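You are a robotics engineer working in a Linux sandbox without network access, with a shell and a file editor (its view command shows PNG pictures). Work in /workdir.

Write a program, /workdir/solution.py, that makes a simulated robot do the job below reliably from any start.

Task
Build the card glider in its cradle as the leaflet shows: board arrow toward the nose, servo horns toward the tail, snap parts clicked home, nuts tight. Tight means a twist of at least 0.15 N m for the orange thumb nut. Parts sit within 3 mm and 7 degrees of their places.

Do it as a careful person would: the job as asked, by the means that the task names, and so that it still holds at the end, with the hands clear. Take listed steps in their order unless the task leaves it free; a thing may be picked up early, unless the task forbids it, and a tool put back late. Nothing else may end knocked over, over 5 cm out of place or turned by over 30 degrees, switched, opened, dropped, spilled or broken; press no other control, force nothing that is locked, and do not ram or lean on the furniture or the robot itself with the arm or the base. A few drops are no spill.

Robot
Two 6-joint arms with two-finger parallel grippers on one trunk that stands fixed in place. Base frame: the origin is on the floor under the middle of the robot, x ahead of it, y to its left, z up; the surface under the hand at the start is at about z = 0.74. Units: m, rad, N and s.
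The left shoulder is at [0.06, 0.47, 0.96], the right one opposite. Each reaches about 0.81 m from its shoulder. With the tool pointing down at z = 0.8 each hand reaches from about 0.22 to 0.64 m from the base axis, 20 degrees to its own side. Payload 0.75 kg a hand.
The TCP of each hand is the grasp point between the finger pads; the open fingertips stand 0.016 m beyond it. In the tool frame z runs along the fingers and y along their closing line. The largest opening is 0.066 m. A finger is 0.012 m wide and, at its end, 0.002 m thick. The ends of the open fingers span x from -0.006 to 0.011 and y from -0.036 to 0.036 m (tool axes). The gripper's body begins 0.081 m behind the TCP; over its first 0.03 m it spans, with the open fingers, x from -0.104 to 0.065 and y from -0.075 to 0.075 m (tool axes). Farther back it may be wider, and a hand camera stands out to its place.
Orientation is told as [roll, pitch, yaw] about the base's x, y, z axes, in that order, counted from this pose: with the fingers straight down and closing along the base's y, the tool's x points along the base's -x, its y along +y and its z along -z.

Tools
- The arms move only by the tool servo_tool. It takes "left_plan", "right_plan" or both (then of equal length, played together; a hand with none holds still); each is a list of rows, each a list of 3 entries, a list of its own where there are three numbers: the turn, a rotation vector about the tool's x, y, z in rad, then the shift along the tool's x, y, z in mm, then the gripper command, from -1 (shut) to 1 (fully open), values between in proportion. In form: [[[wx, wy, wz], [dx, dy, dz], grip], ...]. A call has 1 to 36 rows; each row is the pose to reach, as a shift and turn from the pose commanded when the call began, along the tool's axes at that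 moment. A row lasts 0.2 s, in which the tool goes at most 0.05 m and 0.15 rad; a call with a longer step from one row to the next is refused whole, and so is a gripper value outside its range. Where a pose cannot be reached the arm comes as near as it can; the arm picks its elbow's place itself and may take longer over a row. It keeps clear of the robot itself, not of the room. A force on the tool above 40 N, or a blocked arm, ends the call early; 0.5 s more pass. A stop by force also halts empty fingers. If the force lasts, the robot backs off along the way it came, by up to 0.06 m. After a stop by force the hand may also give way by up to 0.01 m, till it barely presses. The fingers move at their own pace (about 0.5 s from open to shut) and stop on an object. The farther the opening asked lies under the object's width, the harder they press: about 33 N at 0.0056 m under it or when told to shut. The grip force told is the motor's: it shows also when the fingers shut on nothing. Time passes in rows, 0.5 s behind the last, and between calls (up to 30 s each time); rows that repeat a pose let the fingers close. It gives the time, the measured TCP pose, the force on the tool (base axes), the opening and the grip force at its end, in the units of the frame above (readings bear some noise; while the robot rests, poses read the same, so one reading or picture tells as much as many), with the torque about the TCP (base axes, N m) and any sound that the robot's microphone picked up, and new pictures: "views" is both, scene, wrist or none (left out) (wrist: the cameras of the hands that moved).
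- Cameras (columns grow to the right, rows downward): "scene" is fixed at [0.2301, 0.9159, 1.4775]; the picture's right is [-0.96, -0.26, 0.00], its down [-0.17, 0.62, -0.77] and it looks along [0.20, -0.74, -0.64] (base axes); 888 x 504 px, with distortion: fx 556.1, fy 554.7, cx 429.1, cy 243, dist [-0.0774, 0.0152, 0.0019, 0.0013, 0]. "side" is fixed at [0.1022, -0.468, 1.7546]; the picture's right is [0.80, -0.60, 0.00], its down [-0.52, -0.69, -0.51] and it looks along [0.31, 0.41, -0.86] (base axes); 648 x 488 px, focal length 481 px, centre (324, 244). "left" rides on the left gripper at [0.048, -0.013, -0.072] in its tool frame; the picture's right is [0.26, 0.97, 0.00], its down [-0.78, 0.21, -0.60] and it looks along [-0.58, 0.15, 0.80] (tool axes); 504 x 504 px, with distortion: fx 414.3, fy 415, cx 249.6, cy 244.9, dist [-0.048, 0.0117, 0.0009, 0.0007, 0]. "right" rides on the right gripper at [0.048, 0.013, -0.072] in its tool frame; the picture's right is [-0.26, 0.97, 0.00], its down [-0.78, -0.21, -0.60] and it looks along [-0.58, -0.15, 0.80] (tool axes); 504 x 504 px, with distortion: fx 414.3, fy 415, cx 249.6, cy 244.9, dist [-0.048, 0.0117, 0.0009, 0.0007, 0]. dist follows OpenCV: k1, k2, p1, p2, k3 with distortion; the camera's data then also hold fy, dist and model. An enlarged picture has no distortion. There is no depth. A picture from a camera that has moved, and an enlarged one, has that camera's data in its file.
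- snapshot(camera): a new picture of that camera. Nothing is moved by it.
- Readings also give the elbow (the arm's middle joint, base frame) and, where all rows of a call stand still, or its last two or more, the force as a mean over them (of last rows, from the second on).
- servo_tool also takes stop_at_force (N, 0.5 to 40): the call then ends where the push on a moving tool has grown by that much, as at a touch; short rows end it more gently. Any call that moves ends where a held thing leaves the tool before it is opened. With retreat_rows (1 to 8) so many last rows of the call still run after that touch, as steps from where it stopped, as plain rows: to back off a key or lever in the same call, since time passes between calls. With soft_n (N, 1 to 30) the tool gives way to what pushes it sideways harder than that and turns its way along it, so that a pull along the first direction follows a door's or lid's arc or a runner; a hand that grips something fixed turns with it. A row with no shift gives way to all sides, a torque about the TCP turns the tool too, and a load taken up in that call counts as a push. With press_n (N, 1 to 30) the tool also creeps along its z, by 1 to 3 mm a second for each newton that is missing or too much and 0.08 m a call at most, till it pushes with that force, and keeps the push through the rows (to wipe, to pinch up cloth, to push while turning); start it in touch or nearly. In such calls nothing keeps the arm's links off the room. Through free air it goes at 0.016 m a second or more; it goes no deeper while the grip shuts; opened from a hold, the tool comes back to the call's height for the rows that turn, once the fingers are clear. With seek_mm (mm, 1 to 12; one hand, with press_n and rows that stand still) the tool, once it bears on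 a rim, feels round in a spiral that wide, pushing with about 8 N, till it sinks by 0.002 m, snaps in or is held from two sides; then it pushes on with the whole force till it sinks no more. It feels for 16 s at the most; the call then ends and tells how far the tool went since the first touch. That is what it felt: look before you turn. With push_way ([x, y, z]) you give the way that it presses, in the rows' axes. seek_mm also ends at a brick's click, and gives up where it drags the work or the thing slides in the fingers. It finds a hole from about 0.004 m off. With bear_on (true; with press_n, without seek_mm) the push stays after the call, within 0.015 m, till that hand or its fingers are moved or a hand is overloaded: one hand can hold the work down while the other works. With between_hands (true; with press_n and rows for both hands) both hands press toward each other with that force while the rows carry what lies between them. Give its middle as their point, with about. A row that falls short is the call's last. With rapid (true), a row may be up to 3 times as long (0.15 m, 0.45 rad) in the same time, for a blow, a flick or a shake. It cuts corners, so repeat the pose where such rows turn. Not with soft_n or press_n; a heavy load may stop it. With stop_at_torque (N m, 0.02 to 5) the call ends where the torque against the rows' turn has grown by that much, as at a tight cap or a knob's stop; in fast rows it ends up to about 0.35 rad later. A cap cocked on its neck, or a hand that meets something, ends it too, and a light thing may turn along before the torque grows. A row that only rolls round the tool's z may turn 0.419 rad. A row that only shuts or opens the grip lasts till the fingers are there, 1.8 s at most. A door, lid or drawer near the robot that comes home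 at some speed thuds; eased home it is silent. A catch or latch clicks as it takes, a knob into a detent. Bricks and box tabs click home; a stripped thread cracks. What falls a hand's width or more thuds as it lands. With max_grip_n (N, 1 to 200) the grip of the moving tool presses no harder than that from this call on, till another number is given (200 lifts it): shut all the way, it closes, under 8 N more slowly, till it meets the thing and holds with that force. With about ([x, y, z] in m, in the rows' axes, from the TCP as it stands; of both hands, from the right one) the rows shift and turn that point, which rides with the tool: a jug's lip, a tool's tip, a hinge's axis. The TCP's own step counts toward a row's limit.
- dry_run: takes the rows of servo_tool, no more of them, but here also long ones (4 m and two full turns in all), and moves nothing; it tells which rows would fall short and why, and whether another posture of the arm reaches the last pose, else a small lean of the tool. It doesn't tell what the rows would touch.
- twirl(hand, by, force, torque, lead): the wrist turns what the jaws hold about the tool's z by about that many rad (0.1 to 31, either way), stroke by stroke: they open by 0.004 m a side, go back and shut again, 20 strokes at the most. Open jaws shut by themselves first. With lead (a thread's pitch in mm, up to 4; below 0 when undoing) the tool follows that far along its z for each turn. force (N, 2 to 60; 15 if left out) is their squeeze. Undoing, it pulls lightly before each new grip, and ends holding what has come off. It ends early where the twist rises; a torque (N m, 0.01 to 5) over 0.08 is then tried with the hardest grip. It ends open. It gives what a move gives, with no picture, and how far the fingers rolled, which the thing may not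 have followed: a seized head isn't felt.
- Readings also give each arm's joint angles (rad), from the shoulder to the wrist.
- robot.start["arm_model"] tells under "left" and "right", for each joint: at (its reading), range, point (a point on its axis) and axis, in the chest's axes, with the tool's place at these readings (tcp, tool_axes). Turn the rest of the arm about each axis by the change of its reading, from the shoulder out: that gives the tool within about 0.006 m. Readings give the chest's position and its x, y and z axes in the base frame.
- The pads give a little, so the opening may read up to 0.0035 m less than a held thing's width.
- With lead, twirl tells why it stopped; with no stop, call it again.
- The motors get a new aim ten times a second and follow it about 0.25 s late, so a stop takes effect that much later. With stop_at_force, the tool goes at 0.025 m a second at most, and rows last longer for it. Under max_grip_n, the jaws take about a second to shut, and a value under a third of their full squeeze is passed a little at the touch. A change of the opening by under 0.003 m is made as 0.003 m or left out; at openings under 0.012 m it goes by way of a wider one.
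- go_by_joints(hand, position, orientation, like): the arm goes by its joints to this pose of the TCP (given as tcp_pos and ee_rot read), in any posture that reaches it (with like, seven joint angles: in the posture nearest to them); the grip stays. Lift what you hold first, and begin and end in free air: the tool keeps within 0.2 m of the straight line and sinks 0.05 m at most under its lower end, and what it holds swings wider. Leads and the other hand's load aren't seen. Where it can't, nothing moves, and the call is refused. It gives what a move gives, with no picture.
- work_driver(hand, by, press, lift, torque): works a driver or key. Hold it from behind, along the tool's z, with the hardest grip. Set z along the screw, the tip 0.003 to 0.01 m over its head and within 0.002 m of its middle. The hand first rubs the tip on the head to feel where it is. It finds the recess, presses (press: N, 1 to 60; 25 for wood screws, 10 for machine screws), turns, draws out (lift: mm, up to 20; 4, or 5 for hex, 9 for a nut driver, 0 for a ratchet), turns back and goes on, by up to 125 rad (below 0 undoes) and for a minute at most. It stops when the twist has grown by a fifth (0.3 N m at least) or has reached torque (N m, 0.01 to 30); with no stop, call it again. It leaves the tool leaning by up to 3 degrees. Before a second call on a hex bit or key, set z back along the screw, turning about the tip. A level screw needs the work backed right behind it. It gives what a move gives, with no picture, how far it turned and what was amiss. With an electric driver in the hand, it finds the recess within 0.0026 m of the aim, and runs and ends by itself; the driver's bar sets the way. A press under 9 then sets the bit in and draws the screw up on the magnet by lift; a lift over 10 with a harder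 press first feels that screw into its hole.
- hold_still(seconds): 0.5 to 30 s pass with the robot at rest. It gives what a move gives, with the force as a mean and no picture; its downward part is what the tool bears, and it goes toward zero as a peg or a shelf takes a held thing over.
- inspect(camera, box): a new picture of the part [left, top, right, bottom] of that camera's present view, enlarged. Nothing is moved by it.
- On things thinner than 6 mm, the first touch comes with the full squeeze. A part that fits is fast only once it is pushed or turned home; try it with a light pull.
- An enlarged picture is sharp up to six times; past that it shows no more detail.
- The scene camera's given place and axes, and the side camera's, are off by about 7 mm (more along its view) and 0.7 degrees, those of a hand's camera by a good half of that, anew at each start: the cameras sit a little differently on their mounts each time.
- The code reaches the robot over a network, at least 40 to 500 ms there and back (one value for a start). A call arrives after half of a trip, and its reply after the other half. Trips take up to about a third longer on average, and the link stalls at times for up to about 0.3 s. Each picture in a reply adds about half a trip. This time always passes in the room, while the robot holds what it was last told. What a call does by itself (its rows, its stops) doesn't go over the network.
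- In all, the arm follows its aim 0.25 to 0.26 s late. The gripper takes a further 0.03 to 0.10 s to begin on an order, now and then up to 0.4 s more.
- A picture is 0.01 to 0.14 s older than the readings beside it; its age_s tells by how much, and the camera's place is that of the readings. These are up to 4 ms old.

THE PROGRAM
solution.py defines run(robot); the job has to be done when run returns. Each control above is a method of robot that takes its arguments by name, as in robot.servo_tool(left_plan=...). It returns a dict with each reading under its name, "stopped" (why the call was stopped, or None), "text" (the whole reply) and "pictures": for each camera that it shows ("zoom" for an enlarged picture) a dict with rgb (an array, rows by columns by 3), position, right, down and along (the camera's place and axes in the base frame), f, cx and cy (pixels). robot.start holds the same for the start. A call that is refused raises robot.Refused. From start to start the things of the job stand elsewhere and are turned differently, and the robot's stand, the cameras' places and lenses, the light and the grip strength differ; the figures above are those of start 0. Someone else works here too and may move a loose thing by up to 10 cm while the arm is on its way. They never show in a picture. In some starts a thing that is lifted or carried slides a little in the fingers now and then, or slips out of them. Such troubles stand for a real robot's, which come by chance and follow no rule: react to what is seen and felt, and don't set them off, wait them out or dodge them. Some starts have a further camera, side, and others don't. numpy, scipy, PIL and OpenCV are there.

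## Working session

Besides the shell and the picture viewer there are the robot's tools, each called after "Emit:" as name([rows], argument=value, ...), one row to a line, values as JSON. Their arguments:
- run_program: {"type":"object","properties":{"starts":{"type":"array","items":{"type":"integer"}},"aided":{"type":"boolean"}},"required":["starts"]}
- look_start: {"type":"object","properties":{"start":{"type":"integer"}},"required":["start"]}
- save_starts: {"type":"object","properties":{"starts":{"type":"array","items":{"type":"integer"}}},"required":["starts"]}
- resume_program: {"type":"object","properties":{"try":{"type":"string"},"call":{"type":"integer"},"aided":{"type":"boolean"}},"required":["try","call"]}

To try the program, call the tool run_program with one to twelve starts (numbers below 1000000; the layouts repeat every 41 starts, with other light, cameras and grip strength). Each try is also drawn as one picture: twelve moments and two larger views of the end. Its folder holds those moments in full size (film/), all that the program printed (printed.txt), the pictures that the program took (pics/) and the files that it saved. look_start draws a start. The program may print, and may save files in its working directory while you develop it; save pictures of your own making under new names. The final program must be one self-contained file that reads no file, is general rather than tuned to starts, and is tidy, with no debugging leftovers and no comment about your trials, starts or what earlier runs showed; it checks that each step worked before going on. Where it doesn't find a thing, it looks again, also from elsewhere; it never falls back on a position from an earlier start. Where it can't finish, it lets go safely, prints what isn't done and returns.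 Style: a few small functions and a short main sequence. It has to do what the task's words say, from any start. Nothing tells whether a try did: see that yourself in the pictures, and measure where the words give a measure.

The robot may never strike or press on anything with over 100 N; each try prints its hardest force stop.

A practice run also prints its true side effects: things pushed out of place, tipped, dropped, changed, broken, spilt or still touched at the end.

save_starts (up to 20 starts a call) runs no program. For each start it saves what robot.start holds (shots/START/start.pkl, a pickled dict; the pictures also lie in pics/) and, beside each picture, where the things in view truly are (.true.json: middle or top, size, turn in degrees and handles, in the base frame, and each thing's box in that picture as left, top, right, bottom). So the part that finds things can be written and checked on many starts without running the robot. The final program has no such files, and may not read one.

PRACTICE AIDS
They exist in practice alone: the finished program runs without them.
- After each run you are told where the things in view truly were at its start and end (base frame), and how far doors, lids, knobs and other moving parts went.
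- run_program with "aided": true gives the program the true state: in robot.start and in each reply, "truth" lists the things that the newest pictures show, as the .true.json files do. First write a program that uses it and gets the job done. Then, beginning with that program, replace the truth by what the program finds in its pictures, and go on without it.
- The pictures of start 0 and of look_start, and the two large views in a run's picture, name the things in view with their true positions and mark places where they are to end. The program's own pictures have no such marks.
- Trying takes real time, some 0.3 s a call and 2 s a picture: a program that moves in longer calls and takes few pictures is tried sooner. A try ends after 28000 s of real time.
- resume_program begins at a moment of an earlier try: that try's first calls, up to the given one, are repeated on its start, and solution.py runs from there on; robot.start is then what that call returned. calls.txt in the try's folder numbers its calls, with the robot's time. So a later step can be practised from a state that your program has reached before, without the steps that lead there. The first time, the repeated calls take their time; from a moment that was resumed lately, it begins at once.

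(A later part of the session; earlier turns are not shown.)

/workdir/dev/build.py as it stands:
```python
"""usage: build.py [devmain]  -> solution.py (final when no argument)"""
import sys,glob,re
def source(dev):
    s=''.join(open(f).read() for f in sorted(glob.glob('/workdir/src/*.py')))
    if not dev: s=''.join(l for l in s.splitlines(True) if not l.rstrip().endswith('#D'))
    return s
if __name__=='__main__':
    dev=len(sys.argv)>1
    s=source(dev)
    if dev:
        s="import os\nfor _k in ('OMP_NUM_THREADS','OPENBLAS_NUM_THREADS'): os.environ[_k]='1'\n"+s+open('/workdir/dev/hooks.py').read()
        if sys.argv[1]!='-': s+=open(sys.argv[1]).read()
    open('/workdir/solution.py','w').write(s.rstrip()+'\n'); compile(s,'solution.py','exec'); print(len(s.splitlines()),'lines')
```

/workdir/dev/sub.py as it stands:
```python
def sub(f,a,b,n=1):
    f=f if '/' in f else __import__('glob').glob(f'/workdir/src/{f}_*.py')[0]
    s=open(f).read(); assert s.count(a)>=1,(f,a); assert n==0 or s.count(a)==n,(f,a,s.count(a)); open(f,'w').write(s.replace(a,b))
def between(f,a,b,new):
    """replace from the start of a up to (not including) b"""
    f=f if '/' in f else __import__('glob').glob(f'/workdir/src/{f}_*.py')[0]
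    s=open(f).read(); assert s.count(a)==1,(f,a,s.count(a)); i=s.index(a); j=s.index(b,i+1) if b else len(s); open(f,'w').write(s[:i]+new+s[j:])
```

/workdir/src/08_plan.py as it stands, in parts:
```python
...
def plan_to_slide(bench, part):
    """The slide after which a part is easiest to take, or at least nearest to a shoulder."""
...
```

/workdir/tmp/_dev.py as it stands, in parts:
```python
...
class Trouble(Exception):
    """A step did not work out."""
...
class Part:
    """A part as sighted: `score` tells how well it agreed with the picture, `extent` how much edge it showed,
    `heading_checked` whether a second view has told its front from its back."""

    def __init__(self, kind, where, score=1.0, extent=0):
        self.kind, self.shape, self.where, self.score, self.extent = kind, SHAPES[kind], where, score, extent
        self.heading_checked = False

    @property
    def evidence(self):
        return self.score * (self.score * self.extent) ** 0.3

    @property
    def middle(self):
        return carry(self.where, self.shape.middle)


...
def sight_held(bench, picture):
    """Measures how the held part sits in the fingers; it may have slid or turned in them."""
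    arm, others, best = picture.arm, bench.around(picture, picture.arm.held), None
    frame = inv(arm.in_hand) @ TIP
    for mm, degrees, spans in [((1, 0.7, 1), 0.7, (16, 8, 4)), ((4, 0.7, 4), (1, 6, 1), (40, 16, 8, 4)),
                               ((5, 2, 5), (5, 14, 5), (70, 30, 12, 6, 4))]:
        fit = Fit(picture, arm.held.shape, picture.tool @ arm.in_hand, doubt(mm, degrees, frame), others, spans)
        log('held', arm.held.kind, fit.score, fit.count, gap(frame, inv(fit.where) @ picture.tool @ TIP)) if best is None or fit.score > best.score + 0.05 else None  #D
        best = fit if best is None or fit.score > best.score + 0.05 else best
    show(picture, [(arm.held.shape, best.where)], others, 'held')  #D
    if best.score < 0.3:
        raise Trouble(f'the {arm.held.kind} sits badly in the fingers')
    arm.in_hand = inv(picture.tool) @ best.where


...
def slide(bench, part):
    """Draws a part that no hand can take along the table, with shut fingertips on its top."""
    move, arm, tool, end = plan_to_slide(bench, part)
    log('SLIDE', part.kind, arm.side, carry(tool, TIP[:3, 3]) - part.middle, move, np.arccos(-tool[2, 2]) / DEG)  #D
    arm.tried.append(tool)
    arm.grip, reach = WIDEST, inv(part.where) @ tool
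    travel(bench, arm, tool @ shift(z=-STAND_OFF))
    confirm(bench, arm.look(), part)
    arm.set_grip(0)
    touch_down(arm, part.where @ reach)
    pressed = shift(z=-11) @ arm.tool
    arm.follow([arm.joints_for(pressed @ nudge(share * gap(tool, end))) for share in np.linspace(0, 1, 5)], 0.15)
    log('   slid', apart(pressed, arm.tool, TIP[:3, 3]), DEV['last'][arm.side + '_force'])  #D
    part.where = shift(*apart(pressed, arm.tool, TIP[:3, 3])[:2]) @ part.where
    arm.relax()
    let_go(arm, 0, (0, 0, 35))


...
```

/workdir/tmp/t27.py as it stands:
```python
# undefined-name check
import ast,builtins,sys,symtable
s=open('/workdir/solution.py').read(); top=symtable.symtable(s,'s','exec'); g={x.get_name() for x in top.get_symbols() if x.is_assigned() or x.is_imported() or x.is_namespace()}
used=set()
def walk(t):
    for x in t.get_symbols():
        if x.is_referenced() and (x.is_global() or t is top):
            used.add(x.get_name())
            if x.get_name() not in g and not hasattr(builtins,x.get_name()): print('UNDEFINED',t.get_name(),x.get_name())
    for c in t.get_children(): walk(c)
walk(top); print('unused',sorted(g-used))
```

```bash
cd /workdir; timeout 100 python tmp/t46.py 026 | cut -c1-220; for s in 12 14 16 18 19 21; do echo "== $s"; grep -B7 -A3 TROUBLE runs/026_start$s/log.txt | cut -c1-170; done
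```

```text
base  601 | 0@12 0@15 .. 0.7 .. 0.94@15 0.94@20 0.94@22
closely battery 16 | 0.56@20 0.6@12 .. 0.62 .. 0.67@21 0.71@19 0.76@18
closely board 16 | 0.72@12 0.72@2 .. 0.78 .. 0.79@22 0.8@15 0.8@20
closely boom 15 | 0.77@12 0.82@14 .. 0.86 .. 0.88@17 0.88@17 0.89@19
closely fin 21 | 0.62@14 0.65@2 .. 0.72 .. 0.84@16 0.85@14 0.87@21
closely hatch 12 | 0.56@16 0.59@12 .. 0.59 .. 0.64@15 0.65@14 0.66@22
closely left wing 21 | 0.78@16 0.79@21 .. 0.85 .. 0.89@12 0.91@15 0.91@18
closely nose 11 | 0.77@20 0.78@14 .. 0.82 .. 0.85@18 0.86@15 0.87@2
closely nut 24 | 0.55@16 0.57@16 .. 0.65 .. 0.69@18 0.7@14 0.7@22
closely receiver 38 | 0.39@7 0.44@7 .. 0.65 .. 0.72@17 0.76@20 0.79@15
closely right wing 13 | 0.75@20 0.81@16 .. 0.87 .. 0.89@12 0.89@14 0.9@15
closely servo 45 | 0.61@14 0.62@12 .. 0.69 .. 0.76@18 0.76@19 0.76@20
closely tailplane 11 | 0.82@12 0.83@14 .. 0.86 .. 0.87@2 0.88@20 0.91@22
final battery 11 | 0.49@14 0.53@12 .. 0.58 .. 0.63@18 0.65@16 0.68@15
final board 12 | 0.66@14 0.7@18 .. 0.77 .. 0.78@22 0.79@15 0.8@12
final boom 11 | 0.8@14 0.83@12 .. 0.92 .. 0.94@2 0.95@20 0.95@22
final fin 11 | 0.46@14 0.52@17 .. 0.58 .. 0.62@20 0.62@22 0.63@16
final hatch 11 | 0.34@14 0.4@16 .. 0.43 .. 0.46@20 0.47@15 0.5@12
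final left wing 11 | 0.82@2 0.83@14 .. 0.84 .. 0.89@12 0.89@19 0.89@22
final nose 11 | 0.59@12 0.64@16 .. 0.67 .. 0.7@14 0.7@19 0.81@17
final nut 22 | 0.63@12 0.64@18 .. 0.74 .. 0.77@22 0.78@15 0.8@19
final receiver 11 | 0.55@16 0.57@12 .. 0.59 .. 0.61@20 0.67@17 0.7@15
final right wing 11 | 0.77@12 0.8@16 .. 0.84 .. 0.86@18 0.87@22 0.88@14
final servo 44 | 0.42@14 0.45@16 .. 0.52 .. 0.59@19 0.59@20 0.66@20
final tailplane 11 | 0.73@14 0.73@16 .. 0.81 .. 0.81@22 0.82@2 0.83@21
fingers  24 | 0.7@14 0.7@18 .. 0.75 .. 0.79@22 0.79@7 0.83@2
height battery 11 | -0.13@15 -0.07@2 .. 0.17 .. 0.6@19 1.16@12 1.17@18
height board 12 | 0.77@12 0.99@20 .. 1.11 .. 1.2@14 1.3@15 1.49@2
height boom 13 | 1.03@2 1.06@14 .. 1.47 .. 1.55@22 1.72@20 2.1@12
height fin 11 | 0.08@16 0.56@14 .. 1.46 .. 1.89@15 2.18@2 2.47@22
height hatch 12 | 0.69@12 0.99@2 .. 1.44 .. 2.31@21 2.61@19 7.94@19
height left wing 11 | 0.09@17 0.12@22 .. 0.55 .. 1@15 1.04@14 1.17@16
height nose 11 | 0.78@18 1.25@19 .. 1.64 .. 1.71@16 1.78@17 2.18@22
height nut 22 | 6.13@19 6.37@19 .. 6.75 .. 7.95@16 7.97@12 8.02@22
height receiver 12 | 0.06@19 0.07@17 .. 0.53 .. 1.13@15 1.87@14 3.55@15
height right wing 11 | 0.17@2 0.18@18 .. 0.48 .. 0.88@15 1.07@14 2@21
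height servo 44 | -0.65@21 -0.63@21 .. 0.44 .. 1.18@18 1.24@2 1.64@17
height tailplane 11 | -0.28@12 -0.23@18 .. 0.85 .. 1.14@16 1.16@17 1.25@21
held battery 36 | 0.41@12 0.49@16 .. 0.65 .. 0.74@12 0.74@21 0.81@2
held board 40 | 0.62@14 0.63@12 .. 0.71 .. 0.77@21 0.78@17 0.78@22
held boom 43 | 0.71@17 0.74@15 .. 0.85 .. 0.88@19 0.88@20 0.89@16
held fin 43 | 0.42@12 0.44@12 .. 0.57 .. 0.76@17 0.77@20 0.79@19
held hatch 37 | 0.29@14 0.41@12 .. 0.5 .. 0.58@19 0.58@20 0.59@21
held left wing 42 | 0.66@15 0.7@22 .. 0.78 .. 0.84@16 0.84@21 0.89@12
held nose 33 | 0.7@12 0.72@17 .. 0.78 .. 0.84@15 0.86@2 0.93@2
held nut 67 | 0.45@14 0.45@17 .. 0.71 .. 0.82@2 0.83@20 0.87@19
held receiver 37 | 0.47@22 0.48@18 .. 0.68 .. 0.76@12 0.76@20 0.81@22
held right wing 34 | 0.74@12 0.75@15 .. 0.8 .. 0.85@14 0.85@19 0.92@14
held servo 133 | 0.38@14 0.41@14 .. 0.49 .. 0.57@18 0.57@22 0.63@22
held tailplane 33 | 0.65@21 0.65@21 .. 0.72 .. 0.78@22 0.81@2 0.82@22
leaflet  16 | 0.48@12 0.52@18 .. 0.72 .. 0.76@14 0.76@2 0.81@22
off-home battery 11 | -0.04@22 -0.01@20 .. 0 .. 0.01@15 0.02@17 0.03@16
off-home board 12 | 0@12 0@14 .. 0 .. 0@21 0@22 0@7
off-home boom 11 | -0.01@14 0@15 .. 0 .. 0.01@16 0.01@19 0.01@21
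off-home fin 11 | -0.02@22 0@12 .. 0 .. 0.02@16 0.03@17 0.06@14
off-home hatch 11 | -0.01@19 -0.01@2 .. 0 .. 0.01@17 0.02@18 0.05@21
off-home left wing 11 | -0.01@14 0@12 .. 0 .. 0@22 0.01@19 0.01@2
off-home nose 11 | -0.01@15 -0.01@19 .. 0 .. 0.01@2 0.01@20 0.02@21
off-home nut 22 | -0.02@21 -0.01@12 .. 0 .. 0.01@2 0.01@2 0.02@16
off-home receiver 11 | -0.01@2 0@12 .. 0.01 .. 0.03@19 0.03@21 0.03@22
off-home right wing 11 | 0@12 0@14 .. 0 .. 0@20 0@21 0@22
off-home servo 44 | -0.01@15 -0.01@2 .. 0 .. 0.05@14 0.05@22 0.06@19
off-home tailplane 11 | -0.02@2 0@12 .. 0 .. 0@21 0@22 0.01@14
push board 12 | 10@17 15@12 .. 15 .. 15@7 20@14 20@19
push boom 11 | 10@12 15@14 .. 15 .. 20@19 20@21 20@22
push fin 6 | 5@12 5@15 .. 10 .. 10@18 10@2 10@22
push hatch 11 | 15@12 15@14 .. 20 .. 20@2 20@21 20@22
push nose 11 | 20@12 20@14 .. 20 .. 20@21 20@22 24@20
room  1185 | 0.36@18 4.84@16 .. 32.75 .. 50@7 50@7 50@7
shut 13 44 | -1.4@12 -1.3@15 .. -1 .. -0.8@22 -0.7@16 -0.4@15
shut 14 10 | -1.1@12 -1.1@16 .. -1 .. -1@20 -1@22 -0.9@15
shut 18 10 | -1.3@20 -1.2@12 .. -1.2 .. -1.1@17 -1.1@18 -1.1@19
shut 20 1 | -0.5@12 .. -0.5 .. -0.5@12
shut 22 15 | -1.2@12 -1.2@16 .. -1.1 .. -0.9@12 -0.8@17 0@14
shut 24 23 | -2.9@19 -2.8@14 .. -1.7 .. -1.3@20 -1.3@21 -1.2@18
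shut 28 15 | -1.4@14 -1.4@17 .. -1.1 .. -1.1@21 -1.1@22 -1@14
shut 30 15 | -1@12 -1@16 .. -1 .. -0.8@17 -0.8@20 0.7@21
shut 34 11 | -1.3@12 -1.2@16 .. -1.2 .. -0.1@22 0.9@14 1@15
shut 38 1 | -0.5@15 .. -0.5 .. -0.5@15
shut 40 16 | -1.3@16 -1.3@21 .. -1.1 .. -0.8@17 -0.6@22 -0.6@7
shut 44 13 | -1.2@18 -1.2@19 .. -0.8 .. -0.8@20 -0.8@21 0.2@19
shut 56 11 | -1.3@14 -1.3@17 .. -1.2 .. -1.1@16 -1.1@21 -1@15
shut 60 28 | -1.3@12 -1.3@12 .. -1.2 .. -1.1@22 -1.1@22 -1@14
wiggles boom 13 | 0@12 0@14 .. 0 .. 0@21 0@22 3@17
wiggles hatch 12 | 0@14 0@15 .. 0 .. 0@22 1@12 4@19
wiggles left wing 11 | 0@12 0@14 .. 0 .. 0@21 0@22 1@15
wiggles nose 11 | 0@12 0@14 .. 0 .. 0@22 1@2 1@21
wiggles nut 22 | 0@12 0@12 .. 0 .. 0@22 0@22 1@19
wiggles receiver 12 | 0@12 0@14 .. 0 .. 0@21 0@22 4@15
== 12
 955 p136  2065s CHECKPOINT nut real 3706 cpu 426
 955 p136  2065s swing right False 0 room 27.60 wanted 20 out False False
 957 p137  2070s closely nut 0.59 level [0.57 0.58 0.58 0.58] lean [0.59 0.59 0.59 0.59] [1.76 -0.01 1.55 | 0.30 0.78 -179.29] up [-0.01 -0.01  1.  ] truth [-2.48 -8.68  
 957 p137  2070s PLAN nut | right w24 o38 c0.0 lean 1 at [ 563. -474.] | right w24 o38 c0.1 lean 0 at [406. -80.]
 957 p137  2070s swing right False 0 room 50.00 wanted 20 out False False
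 960 p138  2079s again nut 0.79 [-0.74 -0.17 1.09 | 0.35 -0.43 0.32] 2.83
 963 p139  2084s again nut 0.00 [563.65 -472.24 -741.70 | -0.13 -0.25 179.91] 0.00
 963 p139  2084s TROUBLE the nut is not where it was
 963 p139  2084s CHECKPOINT trouble real 3729 cpu 430
 964 p139  2086s swing right False 0 room 50.00 wanted 20 out False False
 967 p140  2093s   blob orange [352.43 245.4 ] 589.87 [('nut', 0.57)]
== 14
1604 p137  3228s    close 0 [4.44 1.40 6.83 | -0.02 -0.52 -0.09] [1.9, -0.4, -1.0]
1605 p137  3230s    close 0 [3.49 1.20 6.66 | -0.08 -0.33 -0.10] [3.9, 1.6, 1.3]
1606 p137  3231s    close 0 [1.36 0.86 6.24 | -0.26 0.18 -0.02] [-5.7, -2.2, 3.9]
1607 p137  3232s    close 0 [1.04 0.58 5.15 | -0.19 0.26 -0.03] [0.8, 1.8, 3.6]
1608 p137  3234s    close 0 [0.97 0.34 1.77 | -0.27 0.17 -0.03] [1.4, 0.7, 3.7]
1610 p137  3236s shut 13.00 14 [0.87 0.76 1.36 | -0.32 0.96 0.05]
1612 p138  3239s held hatch 0.29 734 [0.09 0.38 0.04 | 0.31 0.61 0.12]
1612 p138  3239s TROUBLE the hatch sits badly in the fingers
1612 p138  3239s CHECKPOINT trouble real 5301 cpu 490
1613 p138  3242s swing left False 0 room 35.00 wanted 20 out False False
1615 p138  3245s    down [3.58 0.29 5.91 | -0.06 -0.03 -0.21] [0.7, -0.5, 5.1]
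== 16
 515 p108  1225s swing right False 0 room 50.00 wanted 20 out False False
 517 p109  1230s closely right wing 0.81 level [0.4  0.81 0.81 0.81] lean [0.4  0.81 0.81 0.81] [0.15 0.26 0.59 | 0.29 0.13 0.07] up [-0.01  0.01  1.  ] truth [-3.86 -0.1
 517 p109  1230s PLAN right wing | right w60 o66 c0.5 lean 1 at [ 352. -251.] | right w60 o66 c0.2 lean 0 at [348.  -8.]
 517 p109  1230s swing right False 0 room 50.00 wanted 20 out False False
 519 p110  1239s again right wing 0.74 [0.08 -0.56 -1.58 | -0.80 -0.25 -0.01] 3.39
 519 p110  1239s turned right wing 0.00 [-3.70 317.83 -742.63 | -0.13 -0.51 -54.33] 0.00
 522 p111  1244s again right wing 0.00 [2.40 -425.58 -742.66 | 0.12 -0.59 125.67] 0.00
 522 p111  1244s TROUBLE the right wing is not where it was
 522 p111  1244s CHECKPOINT trouble real 2338 cpu 308
 523 p111  1246s swing right False 0 room 50.00 wanted 20 out False False
 525 p112  1251s   blob orange [189.19 357.28] 607.01 [('nut', 0.52)]
== 18
 407 p088   899s swing left False 70 room 21.04 wanted 20 out False True
 410 p088   910s    down [-0.83 -2.09 5.58 | -0.06 -0.30 0.06] [-11.1, 4.0, 6.0]
 411 p088   911s    down [-0.49 -1.61 2.95 | -0.13 -0.41 -0.04] [-8.8, 2.8, 4.6]
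 412 p088   913s    down [0.16 -0.39 -0.77 | -0.16 -0.34 0.05] [-6.3, 1.8, 5.6]
 413 p088   915s    down [0.38 -0.36 -0.74 | -0.04 -0.33 -0.11] [-10.6, 3.5, 9.6]
 416 p088   919s CHECKPOINT set down real 1749 cpu 235
 416 p088   919s swing left True 220 room 0.36 wanted 11.35 out True False
 416 p088   919s TROUBLE no clear way for the left arm
 416 p088   919s CHECKPOINT trouble real 1754 cpu 237
 417 p088   924s swing left True 220 room 6.82 wanted 13.44 out True False
 420 p089   934s closely fin 0.70 level [0.55 0.66 0.66 0.7 ] lean [0.55 0.67 0.67 0.7 ] [0.22 6.02 1.06 | -0.38 -0.61 0.01] up [ 0.01 -0.01  1.  ] truth [7.36 1.12 1.04 
== 19
 513 p106  1164s swing left False 0 room 19.32 wanted 17.32 out False False
 516 p107  1171s again left wing 0.86 [0.57 -0.80 -0.94 | -0.05 -0.24 0.14] 4.37
 516 p107  1171s turned left wing 0.00 [-168.48 519.28 -742.25 | -0.10 -0.23 -59.97] 0.00
 519 p108  1176s again left wing 0.84 [0.23 -0.21 0.17 | 0.03 0.00 0.08] 4.40
 520 p108  1178s    close 14 [-0.35 -0.83 2.57 | 0.05 -0.07 0.01] [-8.9, 15.8, 5.5]
 521 p108  1180s    close 0 [-0.07 -5.24 7.85 | -0.70 -0.31 -0.29] [-10.9, 18.0, 6.4]
 522 p108  1181s    close 0 [0.64 -5.77 7.97 | -0.79 -0.38 -0.32] [-5.7, 7.9, 7.6]
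 522 p108  1181s TROUBLE the left hand meets something
 522 p108  1181s CHECKPOINT trouble real 2218 cpu 290
 523 p108  1184s swing left False 0 room 29.15 wanted 20 out False False
 525 p108  1190s swing right False 0 room 50.00 wanted 20 out False False
== 21
 156 p039   377s again left wing 0.69 [0.22 -0.47 -0.88 | 0.25 -0.42 -0.08] 2.75
 156 p039   377s again nut 0.61 [3.30 -3.04 2.55 | 0.27 -0.35 0.84] 1.84
 156 p039   377s PLAN battery | left w30 o44 c0.6 lean 15 at [370. -60.] | left w30 o33 c1.0 lean 15 at [410.  68.]
 156 p039   377s swing right False 0 room 50.00 wanted 20 out False False
 157 p039   387s swing left False 0 room 37.02 wanted 20 out False False
 159 p040   392s again battery 0.69 [2.94 -1.32 0.93 | 0.00 0.37 -0.06] 2.83
 162 p041   396s again battery 0.00 [-373.67 56.01 -741.10 | -0.21 0.04 0.33] 0.00
 162 p041   396s TROUBLE the battery is not where it was
 162 p041   396s CHECKPOINT trouble real 861 cpu 126
 163 p041   399s swing left False 0 room 37.03 wanted 20 out False False
 166 p042   406s   blob blue [179.81 322.61] 2087.98 [('battery', 0.66)]
```

```bash
cd /workdir; dev/py - <<'E'
from sub import *
sub('06','''    `heading_checked` whether a second view has told its front from its back."""''','''    `heading_checked` whether a second view has told its front from its back, `slid` how often it was drawn along."""''')
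sub('06','        self.heading_checked = False\n','        self.heading_checked, self.slid = False, 0\n')
sub('09','''    move, arm, tool, end = plan_to_slide(bench, part)
''','''    part.slid += 1
    if part.slid > 4:
        raise Trouble(f'the {part.kind} stays out of reach')
    move, arm, tool, end = plan_to_slide(bench, part)
''')
sub('09',"    if best.score < 0.3:\n        raise Trouble(f'the {arm.held.kind} sits","    if best.score < (0.24 if arm.held.kind == 'hatch' else 0.3):\n        raise Trouble(f'the {arm.held.kind} sits")
E
python dev/build.py -; timeout 100 python tmp/t27.py
```

```text
2122 lines
unused ['load_pic', 'load_trace', 'resume']
```

Emit:
run_program(starts=[64,65,66,67,68,69,70,71,72,73,74,75], aided=true)

```text
start 64: the program ran to its end; ended at 315 s after 56 calls; force stops 0; side effects: none; picture: runs/028_start64/film.png
truly, at the start (base frame, m): glider battery middle [0.332, -0.16, 0.751], turned -46.0 degrees; glider receiver middle [0.503, 0.297, 0.75], turned 90.0 degrees; card tailplane middle [0.293, 0.614, 0.745], turned 25.0 degrees; glider servo middle [0.252, 0.334, 0.757], turned 49.0 degrees; glider servo middle [0.347, 0.498, 0.757], turned -7.0 degrees; glider servo middle [0.316, 0.38, 0.757], turned -92.0 degrees; glider servo middle [0.287, 0.152, 0.757], turned -139.0 degrees; left card wing middle [0.544, 0.082, 0.745], turned -51.0 degrees; right card wing middle [0.239, 0.014, 0.745], turned -149.0 degrees; glider control board middle [0.596, 0.327, 0.745], turned -47.0 degrees; glider tail boom middle [0.459, 0.584, 0.762], turned -117.0 degrees; card tail fin middle [0.244, 0.474, 0.746], turned -51.0 degrees; glider nose middle [0.427, -0.239, 0.752], turned -58.0 degrees; clear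 glider hatch middle [0.589, 0.546, 0.751], turned 95.0 degrees; orange thumb nut middle [0.366, 0.056, 0.749], turned -76.0 degrees; orange thumb nut middle [0.449, -0.075, 0.749], turned 118.0 degrees
truly, at the end (base frame, m): glider battery middle [0.332, -0.16, 0.751], turned -46.0 degrees; glider receiver middle [0.503, 0.297, 0.75], turned 90.0 degrees; card tailplane middle [0.293, 0.614, 0.745], turned 25.0 degrees; glider servo middle [0.252, 0.334, 0.757], turned 49.0 degrees; glider servo middle [0.347, 0.498, 0.757], turned -7.0 degrees; glider servo middle [0.316, 0.38, 0.757], turned -92.0 degrees; glider servo middle [0.287, 0.152, 0.757], turned -139.0 degrees; left card wing middle [0.544, 0.082, 0.745], turned -51.0 degrees; right card wing middle [0.239, 0.014, 0.745], turned -149.0 degrees; glider control board middle [0.596, 0.327, 0.745], turned -47.0 degrees; glider tail boom middle [0.459, 0.584, 0.762], turned -117.0 degrees; card tail fin middle [0.244, 0.474, 0.746], turned -51.0 degrees; glider nose middle [0.427, -0.239, 0.752], turned -58.0 degrees; clear glider hatch middle [0.589, 0.546, 0.751], turned 95.0 degrees; orange thumb nut middle [0.366, 0.056, 0.749], turned -76.0 degrees; orange thumb nut middle [0.449, -0.075, 0.749], turned 118.0 degrees
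Stopped: the left hand camera does not make out the cradle.
Not done: board, receiver, battery, boom, servo, servo, servo, servo, tailplane, fin, left wing, right wing, nut, nut, hatch, nose

start 65: the program ran to its end; ended at 3000 s after 1404 calls; force stops 0; side effects: none; picture: runs/028_start65/film.png
truly, at the start (base frame, m): glider battery middle [0.431, -0.373, 0.751], turned 51.0 degrees; glider receiver middle [0.312, 0.196, 0.75], turned 120.0 degrees; card tailplane middle [0.347, 0.511, 0.745], turned 41.0 degrees; glider servo middle [0.379, 0.389, 0.757], turned -116.0 degrees; glider servo middle [0.323, 0.385, 0.757], turned -165.0 degrees; glider servo middle [0.294, 0.052, 0.757], turned 106.0 degrees; glider servo middle [0.298, 0.347, 0.757], turned -167.0 degrees; left card wing middle [0.555, -0.104, 0.745], turned -28.0 degrees; right card wing middle [0.369, -0.173, 0.745], turned -101.0 degrees; glider control board middle [0.585, 0.245, 0.745], turned 120.0 degrees; glider tail boom middle [0.45, 0.432, 0.762], turned -91.0 degrees; card tail fin middle [0.387, 0.3, 0.75], turned 176.0 degrees; glider nose middle [0.555, -0.36, 0.752], turned 141.0 degrees; clear glider hatch middle [0.608, 0.452, 0.751], turned -42.0 degrees; orange thumb nut middle [0.362, -0.273, 0.749], turned 104.0 degrees; orange thumb nut middle [0.305, -0.338, 0.749], turned 143.0 degrees
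truly, at the end (base frame, m): glider battery middle [0.46, 0.012, 0.776], turned 90.0 degrees; glider receiver middle [0.46, 0.113, 0.775], turned 90.0 degrees; card tailplane middle [0.461, 0.293, 0.797], turned -90.0 degrees; glider servo middle [0.517, 0.106, 0.791], turned -90.0 degrees; glider servo middle [0.461, 0.198, 0.791], turned -90.0 degrees; glider servo middle [0.461, 0.242, 0.791], turned -90.0 degrees; glider servo middle [0.403, 0.106, 0.791], turned -90.0 degrees; left card wing middle [0.572, 0.044, 0.789], turned -91.0 degrees; right card wing middle [0.347, 0.046, 0.789], turned -90.0 degrees; glider control board middle [0.46, 0.064, 0.779], turned -90.0 degrees; glider tail boom middle [0.461, 0.23, 0.792], turned -90.0 degrees; card tail fin middle [0.461, 0.292, 0.838], turned -90.0 degrees; glider nose middle [0.459, -0.056, 0.782], turned -91.0 degrees; clear glider hatch middle [0.46, 0.06, 0.8], turned -90.0 degrees; orange thumb nut middle [0.518, 0.026, 0.803], turned 2.0 degrees; orange thumb nut middle [0.402, 0.027, 0.803], turned -152.0 degrees
The glider is built.

start 66: the program ran to its end; ended at 3171 s after 1627 calls; force stops 0; side effects: none; picture: runs/028_start66/film.png
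truly, at the start (base frame, m): glider battery middle [0.471, -0.341, 0.751], turned 82.0 degrees; glider receiver middle [0.577, 0.191, 0.75], turned 97.0 degrees; card tailplane middle [0.303, 0.43, 0.745], turned -117.0 degrees; glider servo middle [0.326, 0.339, 0.757], turned 164.0 degrees; glider servo middle [0.522, 0.31, 0.757], turned 90.0 degrees; glider servo middle [0.348, 0.17, 0.757], turned 6.0 degrees; glider servo middle [0.313, 0.097, 0.757], turned 72.0 degrees; left card wing middle [0.581, -0.087, 0.745], turned 130.0 degrees; right card wing middle [0.344, -0.047, 0.745], turned 72.0 degrees; glider control board middle [0.355, 0.253, 0.745], turned 104.0 degrees; glider tail boom middle [0.436, 0.409, 0.762], turned -75.0 degrees; card tail fin middle [0.367, 0.563, 0.746], turned 158.0 degrees; glider nose middle [0.348, -0.26, 0.752], turned -158.0 degrees; clear glider hatch middle [0.62, 0.396, 0.751], turned 6.0 degrees; orange thumb nut middle [0.321, -0.329, 0.749], turned 159.0 degrees; orange thumb nut middle [0.27, 0.067, 0.749], turned -24.0 degrees
truly, at the end (base frame, m): glider battery middle [0.461, 0.012, 0.776], turned -90.0 degrees; glider receiver middle [0.46, 0.114, 0.775], turned 90.0 degrees; card tailplane middle [0.461, 0.294, 0.797], turned -91.0 degrees; glider servo middle [0.46, 0.242, 0.791], turned -90.0 degrees; glider servo middle [0.46, 0.198, 0.791], turned -90.0 degrees; glider servo middle [0.403, 0.106, 0.791], turned -90.0 degrees; glider servo middle [0.517, 0.106, 0.791], turned -90.0 degrees; left card wing middle [0.573, 0.047, 0.789], turned -90.0 degrees; right card wing middle [0.347, 0.046, 0.789], turned -90.0 degrees; glider control board middle [0.46, 0.064, 0.779], turned -90.0 degrees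; glider tail boom middle [0.46, 0.231, 0.792], turned -90.0 degrees; card tail fin middle [0.46, 0.292, 0.838], turned -90.0 degrees; glider nose middle [0.46, -0.055, 0.782], turned -90.0 degrees; clear glider hatch middle [0.46, 0.06, 0.8], turned 90.0 degrees; orange thumb nut middle [0.402, 0.027, 0.803], turned 61.0 degrees; orange thumb nut middle [0.518, 0.027, 0.803], turned -27.0 degrees
The glider is built.

start 67: the program ran to its end; ended at 798 s after 294 calls; force stops 0; side effects: none; picture: runs/028_start67/film.png
truly, at the start (base frame, m): glider battery middle [0.569, -0.273, 0.751], turned -86.0 degrees; glider receiver middle [0.645, 0.116, 0.75], turned 77.0 degrees; card tailplane middle [0.372, 0.596, 0.745], turned 21.0 degrees; glider servo middle [0.297, 0.078, 0.757], turned 11.0 degrees; glider servo middle [0.337, 0.294, 0.757], turned 146.0 degrees; glider servo middle [0.391, 0.321, 0.757], turned -110.0 degrees; glider servo middle [0.379, 0.224, 0.757], turned -104.0 degrees; left card wing middle [0.552, -0.16, 0.745], turned 61.0 degrees; right card wing middle [0.355, -0.148, 0.745], turned 115.0 degrees; glider control board middle [0.57, 0.277, 0.745], turned -24.0 degrees; glider tail boom middle [0.262, 0.455, 0.754], turned -88.0 degrees; card tail fin middle [0.453, 0.442, 0.746], turned -139.0 degrees; glider nose middle [0.427, -0.328, 0.752], turned 142.0 degrees; clear glider hatch middle [0.595, 0.483, 0.751], turned 73.0 degrees; orange thumb nut middle [0.703, -0.222, 0.749], turned -90.0 degrees; orange thumb nut middle [0.312, -0.023, 0.749], turned 130.0 degrees
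truly, at the end (base frame, m): glider battery middle [0.46, 0.012, 0.776], turned -90.0 degrees; glider receiver middle [0.461, 0.113, 0.775], turned 91.0 degrees; card tailplane middle [0.372, 0.596, 0.745], turned 21.0 degrees; glider servo middle [0.297, 0.078, 0.757], turned 11.0 degrees; glider servo middle [0.337, 0.294, 0.757], turned 146.0 degrees; glider servo middle [0.391, 0.321, 0.757], turned -110.0 degrees; glider servo middle [0.379, 0.224, 0.757], turned -104.0 degrees; left card wing middle [0.552, -0.16, 0.745], turned 61.0 degrees; right card wing middle [0.355, -0.148, 0.745], turned 115.0 degrees; glider control board middle [0.46, 0.064, 0.779], turned -90.0 degrees; glider tail boom middle [0.262, 0.455, 0.754], turned -88.0 degrees; card tail fin middle [0.453, 0.442, 0.746], turned -139.0 degrees; glider nose middle [0.427, -0.328, 0.752], turned 142.0 degrees; clear glider hatch middle [0.595, 0.483, 0.751], turned 73.0 degrees; orange thumb nut middle [0.703, -0.222, 0.749], turned -90.0 degrees; orange thumb nut middle [0.312, -0.023, 0.749], turned 130.0 degrees
Stopped: the boom is not where it was.
Not done: boom, servo, servo, servo, servo, tailplane, fin, left wing, right wing, nut, nut, hatch, nose

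start 68: the program ran to its end; ended at 4110 s after 1885 calls; force stops 0; side effects: none; picture: runs/028_start68/film.png
truly, at the start (base frame, m): glider battery middle [0.438, -0.241, 0.751], turned -73.0 degrees; glider receiver middle [0.575, 0.009, 0.75], turned -67.0 degrees; card tailplane middle [0.374, 0.378, 0.745], turned 14.0 degrees; glider servo middle [0.302, 0.088, 0.757], turned 77.0 degrees; glider servo middle [0.35, 0.084, 0.757], turned 129.0 degrees; glider servo middle [0.579, 0.234, 0.757], turned -105.0 degrees; glider servo middle [0.352, 0.199, 0.757], turned -12.0 degrees; left card wing middle [0.558, -0.277, 0.745], turned 158.0 degrees; right card wing middle [0.35, -0.113, 0.745], turned -139.0 degrees; glider control board middle [0.62, 0.143, 0.745], turned 87.0 degrees; glider tail boom middle [0.484, 0.472, 0.762], turned -82.0 degrees; card tail fin middle [0.281, 0.395, 0.746], turned 142.0 degrees; glider nose middle [0.723, -0.327, 0.752], turned 5.0 degrees; clear glider hatch middle [0.584, 0.399, 0.751], turned -101.0 degrees; orange thumb nut middle [0.527, -0.391, 0.749], turned 74.0 degrees; orange thumb nut middle [0.302, -0.348, 0.749], turned 58.0 degrees
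truly, at the end (base frame, m): glider battery middle [0.459, 0.012, 0.776], turned 90.0 degrees; glider receiver middle [0.46, 0.114, 0.775], turned -90.0 degrees; card tailplane middle [0.459, 0.294, 0.797], turned -89.0 degrees; glider servo middle [0.516, 0.106, 0.791], turned -90.0 degrees; glider servo middle [0.459, 0.242, 0.791], turned -89.0 degrees; glider servo middle [0.459, 0.198, 0.791], turned -89.0 degrees; glider servo middle [0.403, 0.106, 0.791], turned -90.0 degrees; left card wing middle [0.572, 0.045, 0.789], turned -90.0 degrees; right card wing middle [0.347, 0.046, 0.789], turned -89.0 degrees; glider control board middle [0.46, 0.064, 0.779], turned -90.0 degrees; glider tail boom middle [0.459, 0.231, 0.792], turned -89.0 degrees; card tail fin middle [0.459, 0.292, 0.838], turned -90.0 degrees; glider nose middle [0.459, -0.055, 0.782], turned -90.0 degrees; clear glider hatch middle [0.46, 0.06, 0.8], turned -90.0 degrees; orange thumb nut middle [0.402, 0.027, 0.803], turned 112.0 degrees; orange thumb nut middle [0.518, 0.027, 0.803], turned -7.0 degrees
The glider is built.

start 69: the program ran to its end; ended at 3012 s after 1348 calls; force stops 0; side effects: none; picture: runs/028_start69/film.png
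truly, at the start (base frame, m): glider battery middle [0.412, -0.104, 0.751], turned 177.0 degrees; glider receiver middle [0.271, 0.029, 0.75], turned -4.0 degrees; card tailplane middle [0.314, 0.465, 0.745], turned 7.0 degrees; glider servo middle [0.246, 0.357, 0.757], turned -153.0 degrees; glider servo middle [0.233, 0.549, 0.757], turned -14.0 degrees; glider servo middle [0.297, 0.342, 0.757], turned 82.0 degrees; glider servo middle [0.247, 0.222, 0.757], turned -75.0 degrees; left card wing middle [0.546, -0.038, 0.745], turned 68.0 degrees; right card wing middle [0.3, -0.115, 0.745], turned 172.0 degrees; glider control board middle [0.61, 0.369, 0.745], turned -34.0 degrees; glider tail boom middle [0.42, 0.486, 0.754], turned -98.0 degrees; card tail fin middle [0.224, 0.447, 0.746], turned -170.0 degrees; glider nose middle [0.647, -0.194, 0.752], turned -153.0 degrees; clear glider hatch middle [0.596, 0.506, 0.751], turned -39.0 degrees; orange thumb nut middle [0.41, -0.206, 0.749], turned -176.0 degrees; orange thumb nut middle [0.504, -0.136, 0.749], turned -84.0 degrees
truly, at the end (base frame, m): glider battery middle [0.409, 0.061, 0.776], turned 90.0 degrees; glider receiver middle [0.41, 0.164, 0.775], turned 90.0 degrees; card tailplane middle [0.41, 0.343, 0.797], turned -90.0 degrees; glider servo middle [0.41, 0.248, 0.791], turned -90.0 degrees; glider servo middle [0.41, 0.292, 0.791], turned -90.0 degrees; glider servo middle [0.353, 0.156, 0.791], turned -90.0 degrees; glider servo middle [0.467, 0.156, 0.791], turned -90.0 degrees; left card wing middle [0.522, 0.095, 0.789], turned -90.0 degrees; right card wing middle [0.296, 0.095, 0.789], turned -90.0 degrees; glider control board middle [0.41, 0.114, 0.779], turned -90.0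 degrees; glider tail boom middle [0.41, 0.28, 0.792], turned -90.0 degrees; card tail fin middle [0.41, 0.342, 0.838], turned -89.0 degrees; glider nose middle [0.409, -0.006, 0.782], turned -90.0 degrees; clear glider hatch middle [0.41, 0.11, 0.8], turned 90.0 degrees; orange thumb nut middle [0.468, 0.076, 0.803], turned 83.0 degrees; orange thumb nut middle [0.352, 0.077, 0.803], turned -21.0 degrees
The glider is built.

start 70: the program ran to its end; ended at 3187 s after 1553 calls; force stops 0; side effects: none; picture: runs/028_start70/film.png
truly, at the start (base frame, m): glider battery middle [0.69, -0.244, 0.751], turned 78.0 degrees; glider receiver middle [0.327, 0.269, 0.75], turned -82.0 degrees; card tailplane middle [0.403, 0.416, 0.745], turned 171.0 degrees; glider servo middle [0.548, 0.267, 0.757], turned 21.0 degrees; glider servo middle [0.277, 0.336, 0.757], turned 138.0 degrees; glider servo middle [0.555, 0.326, 0.757], turned -10.0 degrees; glider servo middle [0.489, 0.341, 0.757], turned 153.0 degrees; left card wing middle [0.559, -0.146, 0.745], turned -171.0 degrees; right card wing middle [0.316, -0.176, 0.745], turned 169.0 degrees; glider control board middle [0.608, 0.109, 0.745], turned 126.0 degrees; glider tail boom middle [0.525, 0.543, 0.754], turned -81.0 degrees; card tail fin middle [0.304, 0.482, 0.746], turned 78.0 degrees; glider nose middle [0.573, -0.301, 0.752], turned -29.0 degrees; clear glider hatch middle [0.654, 0.374, 0.751], turned 90.0 degrees; orange thumb nut middle [0.311, -0.32, 0.749], turned -139.0 degrees; orange thumb nut middle [0.285, 0.077, 0.749], turned -51.0 degrees
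truly, at the end (base frame, m): glider battery middle [0.46, 0.012, 0.776], turned 90.0 degrees; glider receiver middle [0.46, 0.114, 0.775], turned -90.0 degrees; card tailplane middle [0.459, 0.294, 0.797], turned -89.0 degrees; glider servo middle [0.403, 0.106, 0.791], turned -90.0 degrees; glider servo middle [0.459, 0.198, 0.791], turned -90.0 degrees; glider servo middle [0.517, 0.107, 0.791], turned -90.0 degrees; glider servo middle [0.459, 0.242, 0.791], turned -90.0 degrees; left card wing middle [0.572, 0.048, 0.789], turned -89.0 degrees; right card wing middle [0.347, 0.047, 0.789], turned -90.0 degrees; glider control board middle [0.46, 0.064, 0.779], turned -90.0 degrees; glider tail boom middle [0.459, 0.231, 0.792], turned -90.0 degrees; card tail fin middle [0.459, 0.292, 0.838], turned -90.0 degrees; glider nose middle [0.46, -0.055, 0.782], turned -90.0 degrees; clear glider hatch middle [0.46, 0.06, 0.8], turned 90.0 degrees; orange thumb nut middle [0.402, 0.027, 0.803], turned -41.0 degrees; orange thumb nut middle [0.518, 0.027, 0.803], turned -146.0 degrees
The glider is built.

start 71: the program ran to its end; ended at 3053 s after 1228 calls; force stops 0; side effects: none; picture: runs/028_start71/film.png
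truly, at the start (base frame, m): glider battery middle [0.284, 0.044, 0.751], turned 61.0 degrees; glider receiver middle [0.511, 0.274, 0.75], turned 121.0 degrees; card tailplane middle [0.333, 0.523, 0.745], turned -8.0 degrees; glider servo middle [0.261, 0.256, 0.757], turned -99.0 degrees; glider servo middle [0.556, 0.159, 0.757], turned -58.0 degrees; glider servo middle [0.252, 0.168, 0.757], turned 26.0 degrees; glider servo middle [0.291, 0.397, 0.757], turned -123.0 degrees; left card wing middle [0.545, -0.12, 0.745], turned -5.0 degrees; right card wing middle [0.428, -0.305, 0.745], turned -103.0 degrees; glider control board middle [0.325, 0.202, 0.745], turned -22.0 degrees; glider tail boom middle [0.434, 0.474, 0.754], turned -83.0 degrees; card tail fin middle [0.212, 0.35, 0.746], turned -65.0 degrees; glider nose middle [0.297, -0.287, 0.752], turned -5.0 degrees; clear glider hatch middle [0.576, 0.526, 0.751], turned -49.0 degrees; orange thumb nut middle [0.304, -0.177, 0.749], turned 89.0 degrees; orange thumb nut middle [0.537, -0.243, 0.749], turned 92.0 degrees
truly, at the end (base frame, m): glider battery middle [0.411, 0.063, 0.776], turned 90.0 degrees; glider receiver middle [0.411, 0.164, 0.775], turned -90.0 degrees; card tailplane middle [0.411, 0.344, 0.797], turned -90.0 degrees; glider servo middle [0.353, 0.156, 0.791], turned -90.0 degrees; glider servo middle [0.411, 0.249, 0.791], turned -90.0 degrees; glider servo middle [0.468, 0.157, 0.791], turned -90.0 degrees; glider servo middle [0.41, 0.292, 0.791], turned -90.0 degrees; left card wing middle [0.523, 0.096, 0.789], turned -90.0 degrees; right card wing middle [0.298, 0.096, 0.789], turned -89.0 degrees; glider control board middle [0.41, 0.114, 0.779], turned -90.0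 degrees; glider tail boom middle [0.411, 0.281, 0.792], turned -90.0 degrees; card tail fin middle [0.411, 0.342, 0.838], turned -90.0 degrees; glider nose middle [0.41, -0.005, 0.782], turned -90.0 degrees; clear glider hatch middle [0.41, 0.11, 0.8], turned 90.0 degrees; orange thumb nut middle [0.352, 0.078, 0.803], turned 128.0 degrees; orange thumb nut middle [0.468, 0.077, 0.803], turned -163.0 degrees
The glider is built.

start 72: the program ran to its end; ended at 2302 s after 1099 calls; force stops 0; side effects: none; picture: runs/028_start72/film.png
truly, at the start (base frame, m): glider battery middle [0.333, -0.48, 0.751], turned -118.0 degrees; glider receiver middle [0.62, -0.008, 0.75], turned 7.0 degrees; card tailplane middle [0.31, 0.375, 0.745], turned -7.0 degrees; glider servo middle [0.45, 0.479, 0.757], turned 67.0 degrees; glider servo middle [0.289, -0.02, 0.757], turned 150.0 degrees; glider servo middle [0.545, 0.227, 0.757], turned 106.0 degrees; glider servo middle [0.592, 0.094, 0.757], turned 138.0 degrees; left card wing middle [0.556, -0.252, 0.745], turned 0.0 degrees; right card wing middle [0.345, -0.214, 0.745], turned -95.0 degrees; glider control board middle [0.649, -0.131, 0.745], turned -172.0 degrees; glider tail boom middle [0.482, 0.349, 0.762], turned -86.0 degrees; card tail fin middle [0.302, 0.153, 0.746], turned -17.0 degrees; glider nose middle [0.676, -0.418, 0.752], turned 26.0 degrees; clear glider hatch middle [0.757, 0.365, 0.751], turned 107.0 degrees; orange thumb nut middle [0.576, -0.452, 0.749], turned -72.0 degrees; orange thumb nut middle [0.405, -0.354, 0.749], turned -161.0 degrees
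truly, at the end (base frame, m): glider battery middle [0.46, -0.087, 0.776], turned 90.0 degrees; glider receiver middle [0.46, 0.014, 0.775], turned -90.0 degrees; card tailplane middle [0.46, 0.194, 0.797], turned -91.0 degrees; glider servo middle [0.517, 0.006, 0.791], turned -90.0 degrees; glider servo middle [0.403, 0.006, 0.791], turned -90.0 degrees; glider servo middle [0.46, 0.099, 0.791], turned -90.0 degrees; glider servo middle [0.46, 0.143, 0.791], turned -90.0 degrees; left card wing middle [0.573, -0.054, 0.789], turned -90.0 degrees; right card wing middle [0.347, -0.053, 0.789], turned -91.0 degrees; glider control board middle [0.46, -0.036, 0.779], turned -91.0 degrees; glider tail boom middle [0.46, 0.131, 0.792], turned -90.0 degrees; card tail fin middle [0.46, 0.192, 0.838], turned -90.0 degrees; glider nose middle [0.46, -0.155, 0.782], turned -90.0 degrees; clear glider hatch middle [0.46, -0.04, 0.8], turned 90.0 degrees; orange thumb nut middle [0.402, -0.073, 0.803], turned -73.0 degrees; orange thumb nut middle [0.518, -0.073, 0.803], turned -20.0 degrees
The glider is built.

start 73: the program ran to its end; ended at 3671 s after 1639 calls; force stops 0; side effects: none; picture: runs/028_start73/film.png
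truly, at the start (base frame, m): glider battery middle [0.674, -0.295, 0.751], turned 101.0 degrees; glider receiver middle [0.686, 0.401, 0.75], turned -46.0 degrees; card tailplane middle [0.316, 0.361, 0.745], turned 146.0 degrees; glider servo middle [0.319, -0.008, 0.757], turned -106.0 degrees; glider servo middle [0.336, 0.239, 0.757], turned -14.0 degrees; glider servo middle [0.274, -0.057, 0.757], turned -56.0 degrees; glider servo middle [0.623, 0.295, 0.757], turned 46.0 degrees; left card wing middle [0.528, -0.349, 0.745], turned -72.0 degrees; right card wing middle [0.46, -0.184, 0.745], turned -38.0 degrees; glider control board middle [0.619, 0.107, 0.745], turned 154.0 degrees; glider tail boom middle [0.436, 0.541, 0.754], turned -97.0 degrees; card tail fin middle [0.448, 0.341, 0.75], turned -8.0 degrees; glider nose middle [0.651, -0.14, 0.752], turned -92.0 degrees; clear glider hatch middle [0.57, 0.455, 0.751], turned -92.0 degrees; orange thumb nut middle [0.29, -0.161, 0.749], turned -172.0 degrees; orange thumb nut middle [0.291, -0.252, 0.749], turned -101.0 degrees
truly, at the end (base frame, m): glider battery middle [0.46, 0.012, 0.776], turned 90.0 degrees; glider receiver middle [0.46, 0.114, 0.775], turned -90.0 degrees; card tailplane middle [0.461, 0.293, 0.797], turned -91.0 degrees; glider servo middle [0.461, 0.198, 0.791], turned -90.0 degrees; glider servo middle [0.403, 0.106, 0.791], turned -90.0 degrees; glider servo middle [0.517, 0.106, 0.791], turned -90.0 degrees; glider servo middle [0.461, 0.241, 0.791], turned -90.0 degrees; left card wing middle [0.572, 0.045, 0.789], turned -91.0 degrees; right card wing middle [0.347, 0.046, 0.789], turned -90.0 degrees; glider control board middle [0.46, 0.064, 0.779], turned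 -89.0 degrees; glider tail boom middle [0.461, 0.23, 0.792], turned -90.0 degrees; card tail fin middle [0.461, 0.292, 0.838], turned -90.0 degrees; glider nose middle [0.459, -0.056, 0.782], turned -90.0 degrees; clear glider hatch middle [0.46, 0.06, 0.8], turned 90.0 degrees; orange thumb nut middle [0.518, 0.026, 0.803], turned 177.0 degrees; orange thumb nut middle [0.402, 0.027, 0.803], turned 137.0 degrees
The glider is built.

start 74: the program ran to its end; ended at 2901 s after 1300 calls; force stops 0; side effects: none; picture: runs/028_start74/film.png
truly, at the start (base frame, m): glider battery middle [0.482, -0.156, 0.751], turned -78.0 degrees; glider receiver middle [0.659, -0.142, 0.75], turned -65.0 degrees; card tailplane middle [0.328, 0.599, 0.745], turned -88.0 degrees; glider servo middle [0.289, 0.17, 0.757], turned 67.0 degrees; glider servo middle [0.443, 0.39, 0.757], turned -46.0 degrees; glider servo middle [0.239, 0.083, 0.757], turned -166.0 degrees; glider servo middle [0.319, 0.29, 0.757], turned 52.0 degrees; left card wing middle [0.506, -0.054, 0.745], turned -99.0 degrees; right card wing middle [0.346, -0.12, 0.745], turned -179.0 degrees; glider control board middle [0.423, 0.485, 0.745], turned 38.0 degrees; glider tail boom middle [0.311, 0.439, 0.754], turned 66.0 degrees; card tail fin middle [0.225, 0.278, 0.746], turned -69.0 degrees; glider nose middle [0.579, -0.185, 0.752], turned 42.0 degrees; clear glider hatch middle [0.559, 0.488, 0.751], turned 107.0 degrees; orange thumb nut middle [0.291, 0.009, 0.749], turned 28.0 degrees; orange thumb nut middle [0.304, 0.061, 0.749], turned -168.0 degrees
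truly, at the end (base frame, m): glider battery middle [0.41, 0.062, 0.776], turned 90.0 degrees; glider receiver middle [0.41, 0.164, 0.775], turned 90.0 degrees; card tailplane middle [0.411, 0.344, 0.797], turned -90.0 degrees; glider servo middle [0.467, 0.156, 0.791], turned -90.0 degrees; glider servo middle [0.41, 0.248, 0.791], turned -90.0 degrees; glider servo middle [0.353, 0.156, 0.791], turned -91.0 degrees; glider servo middle [0.41, 0.292, 0.791], turned -90.0 degrees; left card wing middle [0.522, 0.096, 0.789], turned -90.0 degrees; right card wing middle [0.297, 0.096, 0.789], turned -89.0 degrees; glider control board middle [0.41, 0.114, 0.779], turned -90.0 degrees; glider tail boom middle [0.41, 0.28, 0.792], turned -90.0 degrees; card tail fin middle [0.41, 0.342, 0.838], turned -90.0 degrees; glider nose middle [0.41, -0.006, 0.782], turned -90.0 degrees; clear glider hatch middle [0.41, 0.11, 0.8], turned -90.0 degrees; orange thumb nut middle [0.468, 0.077, 0.803], turned -177.0 degrees; orange thumb nut middle [0.352, 0.077, 0.803], turned -76.0 degrees
The glider is built.

start 75: the program ran to its end; ended at 2523 s after 1173 calls; force stops 0; side effects: none; picture: runs/028_start75/film.png
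truly, at the start (base frame, m): glider battery middle [0.377, -0.233, 0.751], turned -169.0 degrees; glider receiver middle [0.567, 0.049, 0.75], turned -26.0 degrees; card tailplane middle [0.3, 0.633, 0.745], turned 34.0 degrees; glider servo middle [0.308, 0.179, 0.757], turned 64.0 degrees; glider servo middle [0.249, 0.064, 0.757], turned -59.0 degrees; glider servo middle [0.318, 0.479, 0.757], turned 82.0 degrees; glider servo middle [0.335, 0.292, 0.757], turned 50.0 degrees; left card wing middle [0.496, -0.175, 0.745], turned -111.0 degrees; right card wing middle [0.309, -0.119, 0.745], turned -72.0 degrees; glider control board middle [0.534, 0.228, 0.745], turned 115.0 degrees; glider tail boom middle [0.475, 0.448, 0.762], turned -87.0 degrees; card tail fin middle [0.36, 0.377, 0.75], turned 1.0 degrees; glider nose middle [0.272, -0.292, 0.752], turned -99.0 degrees; clear glider hatch middle [0.583, 0.55, 0.751], turned -112.0 degrees; orange thumb nut middle [0.642, -0.229, 0.749], turned 13.0 degrees; orange thumb nut middle [0.397, -0.328, 0.749], turned 37.0 degrees
truly, at the end (base frame, m): glider battery middle [0.41, 0.061, 0.776], turned -90.0 degrees; glider receiver middle [0.41, 0.163, 0.775], turned -90.0 degrees; card tailplane middle [0.41, 0.343, 0.797], turned -90.0 degrees; glider servo middle [0.467, 0.155, 0.791], turned -90.0 degrees; glider servo middle [0.411, 0.292, 0.791], turned -90.0 degrees; glider servo middle [0.41, 0.247, 0.791], turned -90.0 degrees; glider servo middle [0.353, 0.156, 0.791], turned -90.0 degrees; left card wing middle [0.522, 0.096, 0.789], turned -90.0 degrees; right card wing middle [0.297, 0.096, 0.789], turned -91.0 degrees; glider control board middle [0.41, 0.114, 0.779], turned -90.0 degrees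; glider tail boom middle [0.41, 0.28, 0.792], turned -90.0 degrees; card tail fin middle [0.411, 0.342, 0.838], turned -90.0 degrees; glider nose middle [0.409, -0.006, 0.782], turned -90.0 degrees; clear glider hatch middle [0.41, 0.11, 0.8], turned 90.0 degrees; orange thumb nut middle [0.352, 0.077, 0.803], turned 14.0 degrees; orange thumb nut middle [0.468, 0.077, 0.803], turned -104.0 degrees
The glider is built.
```

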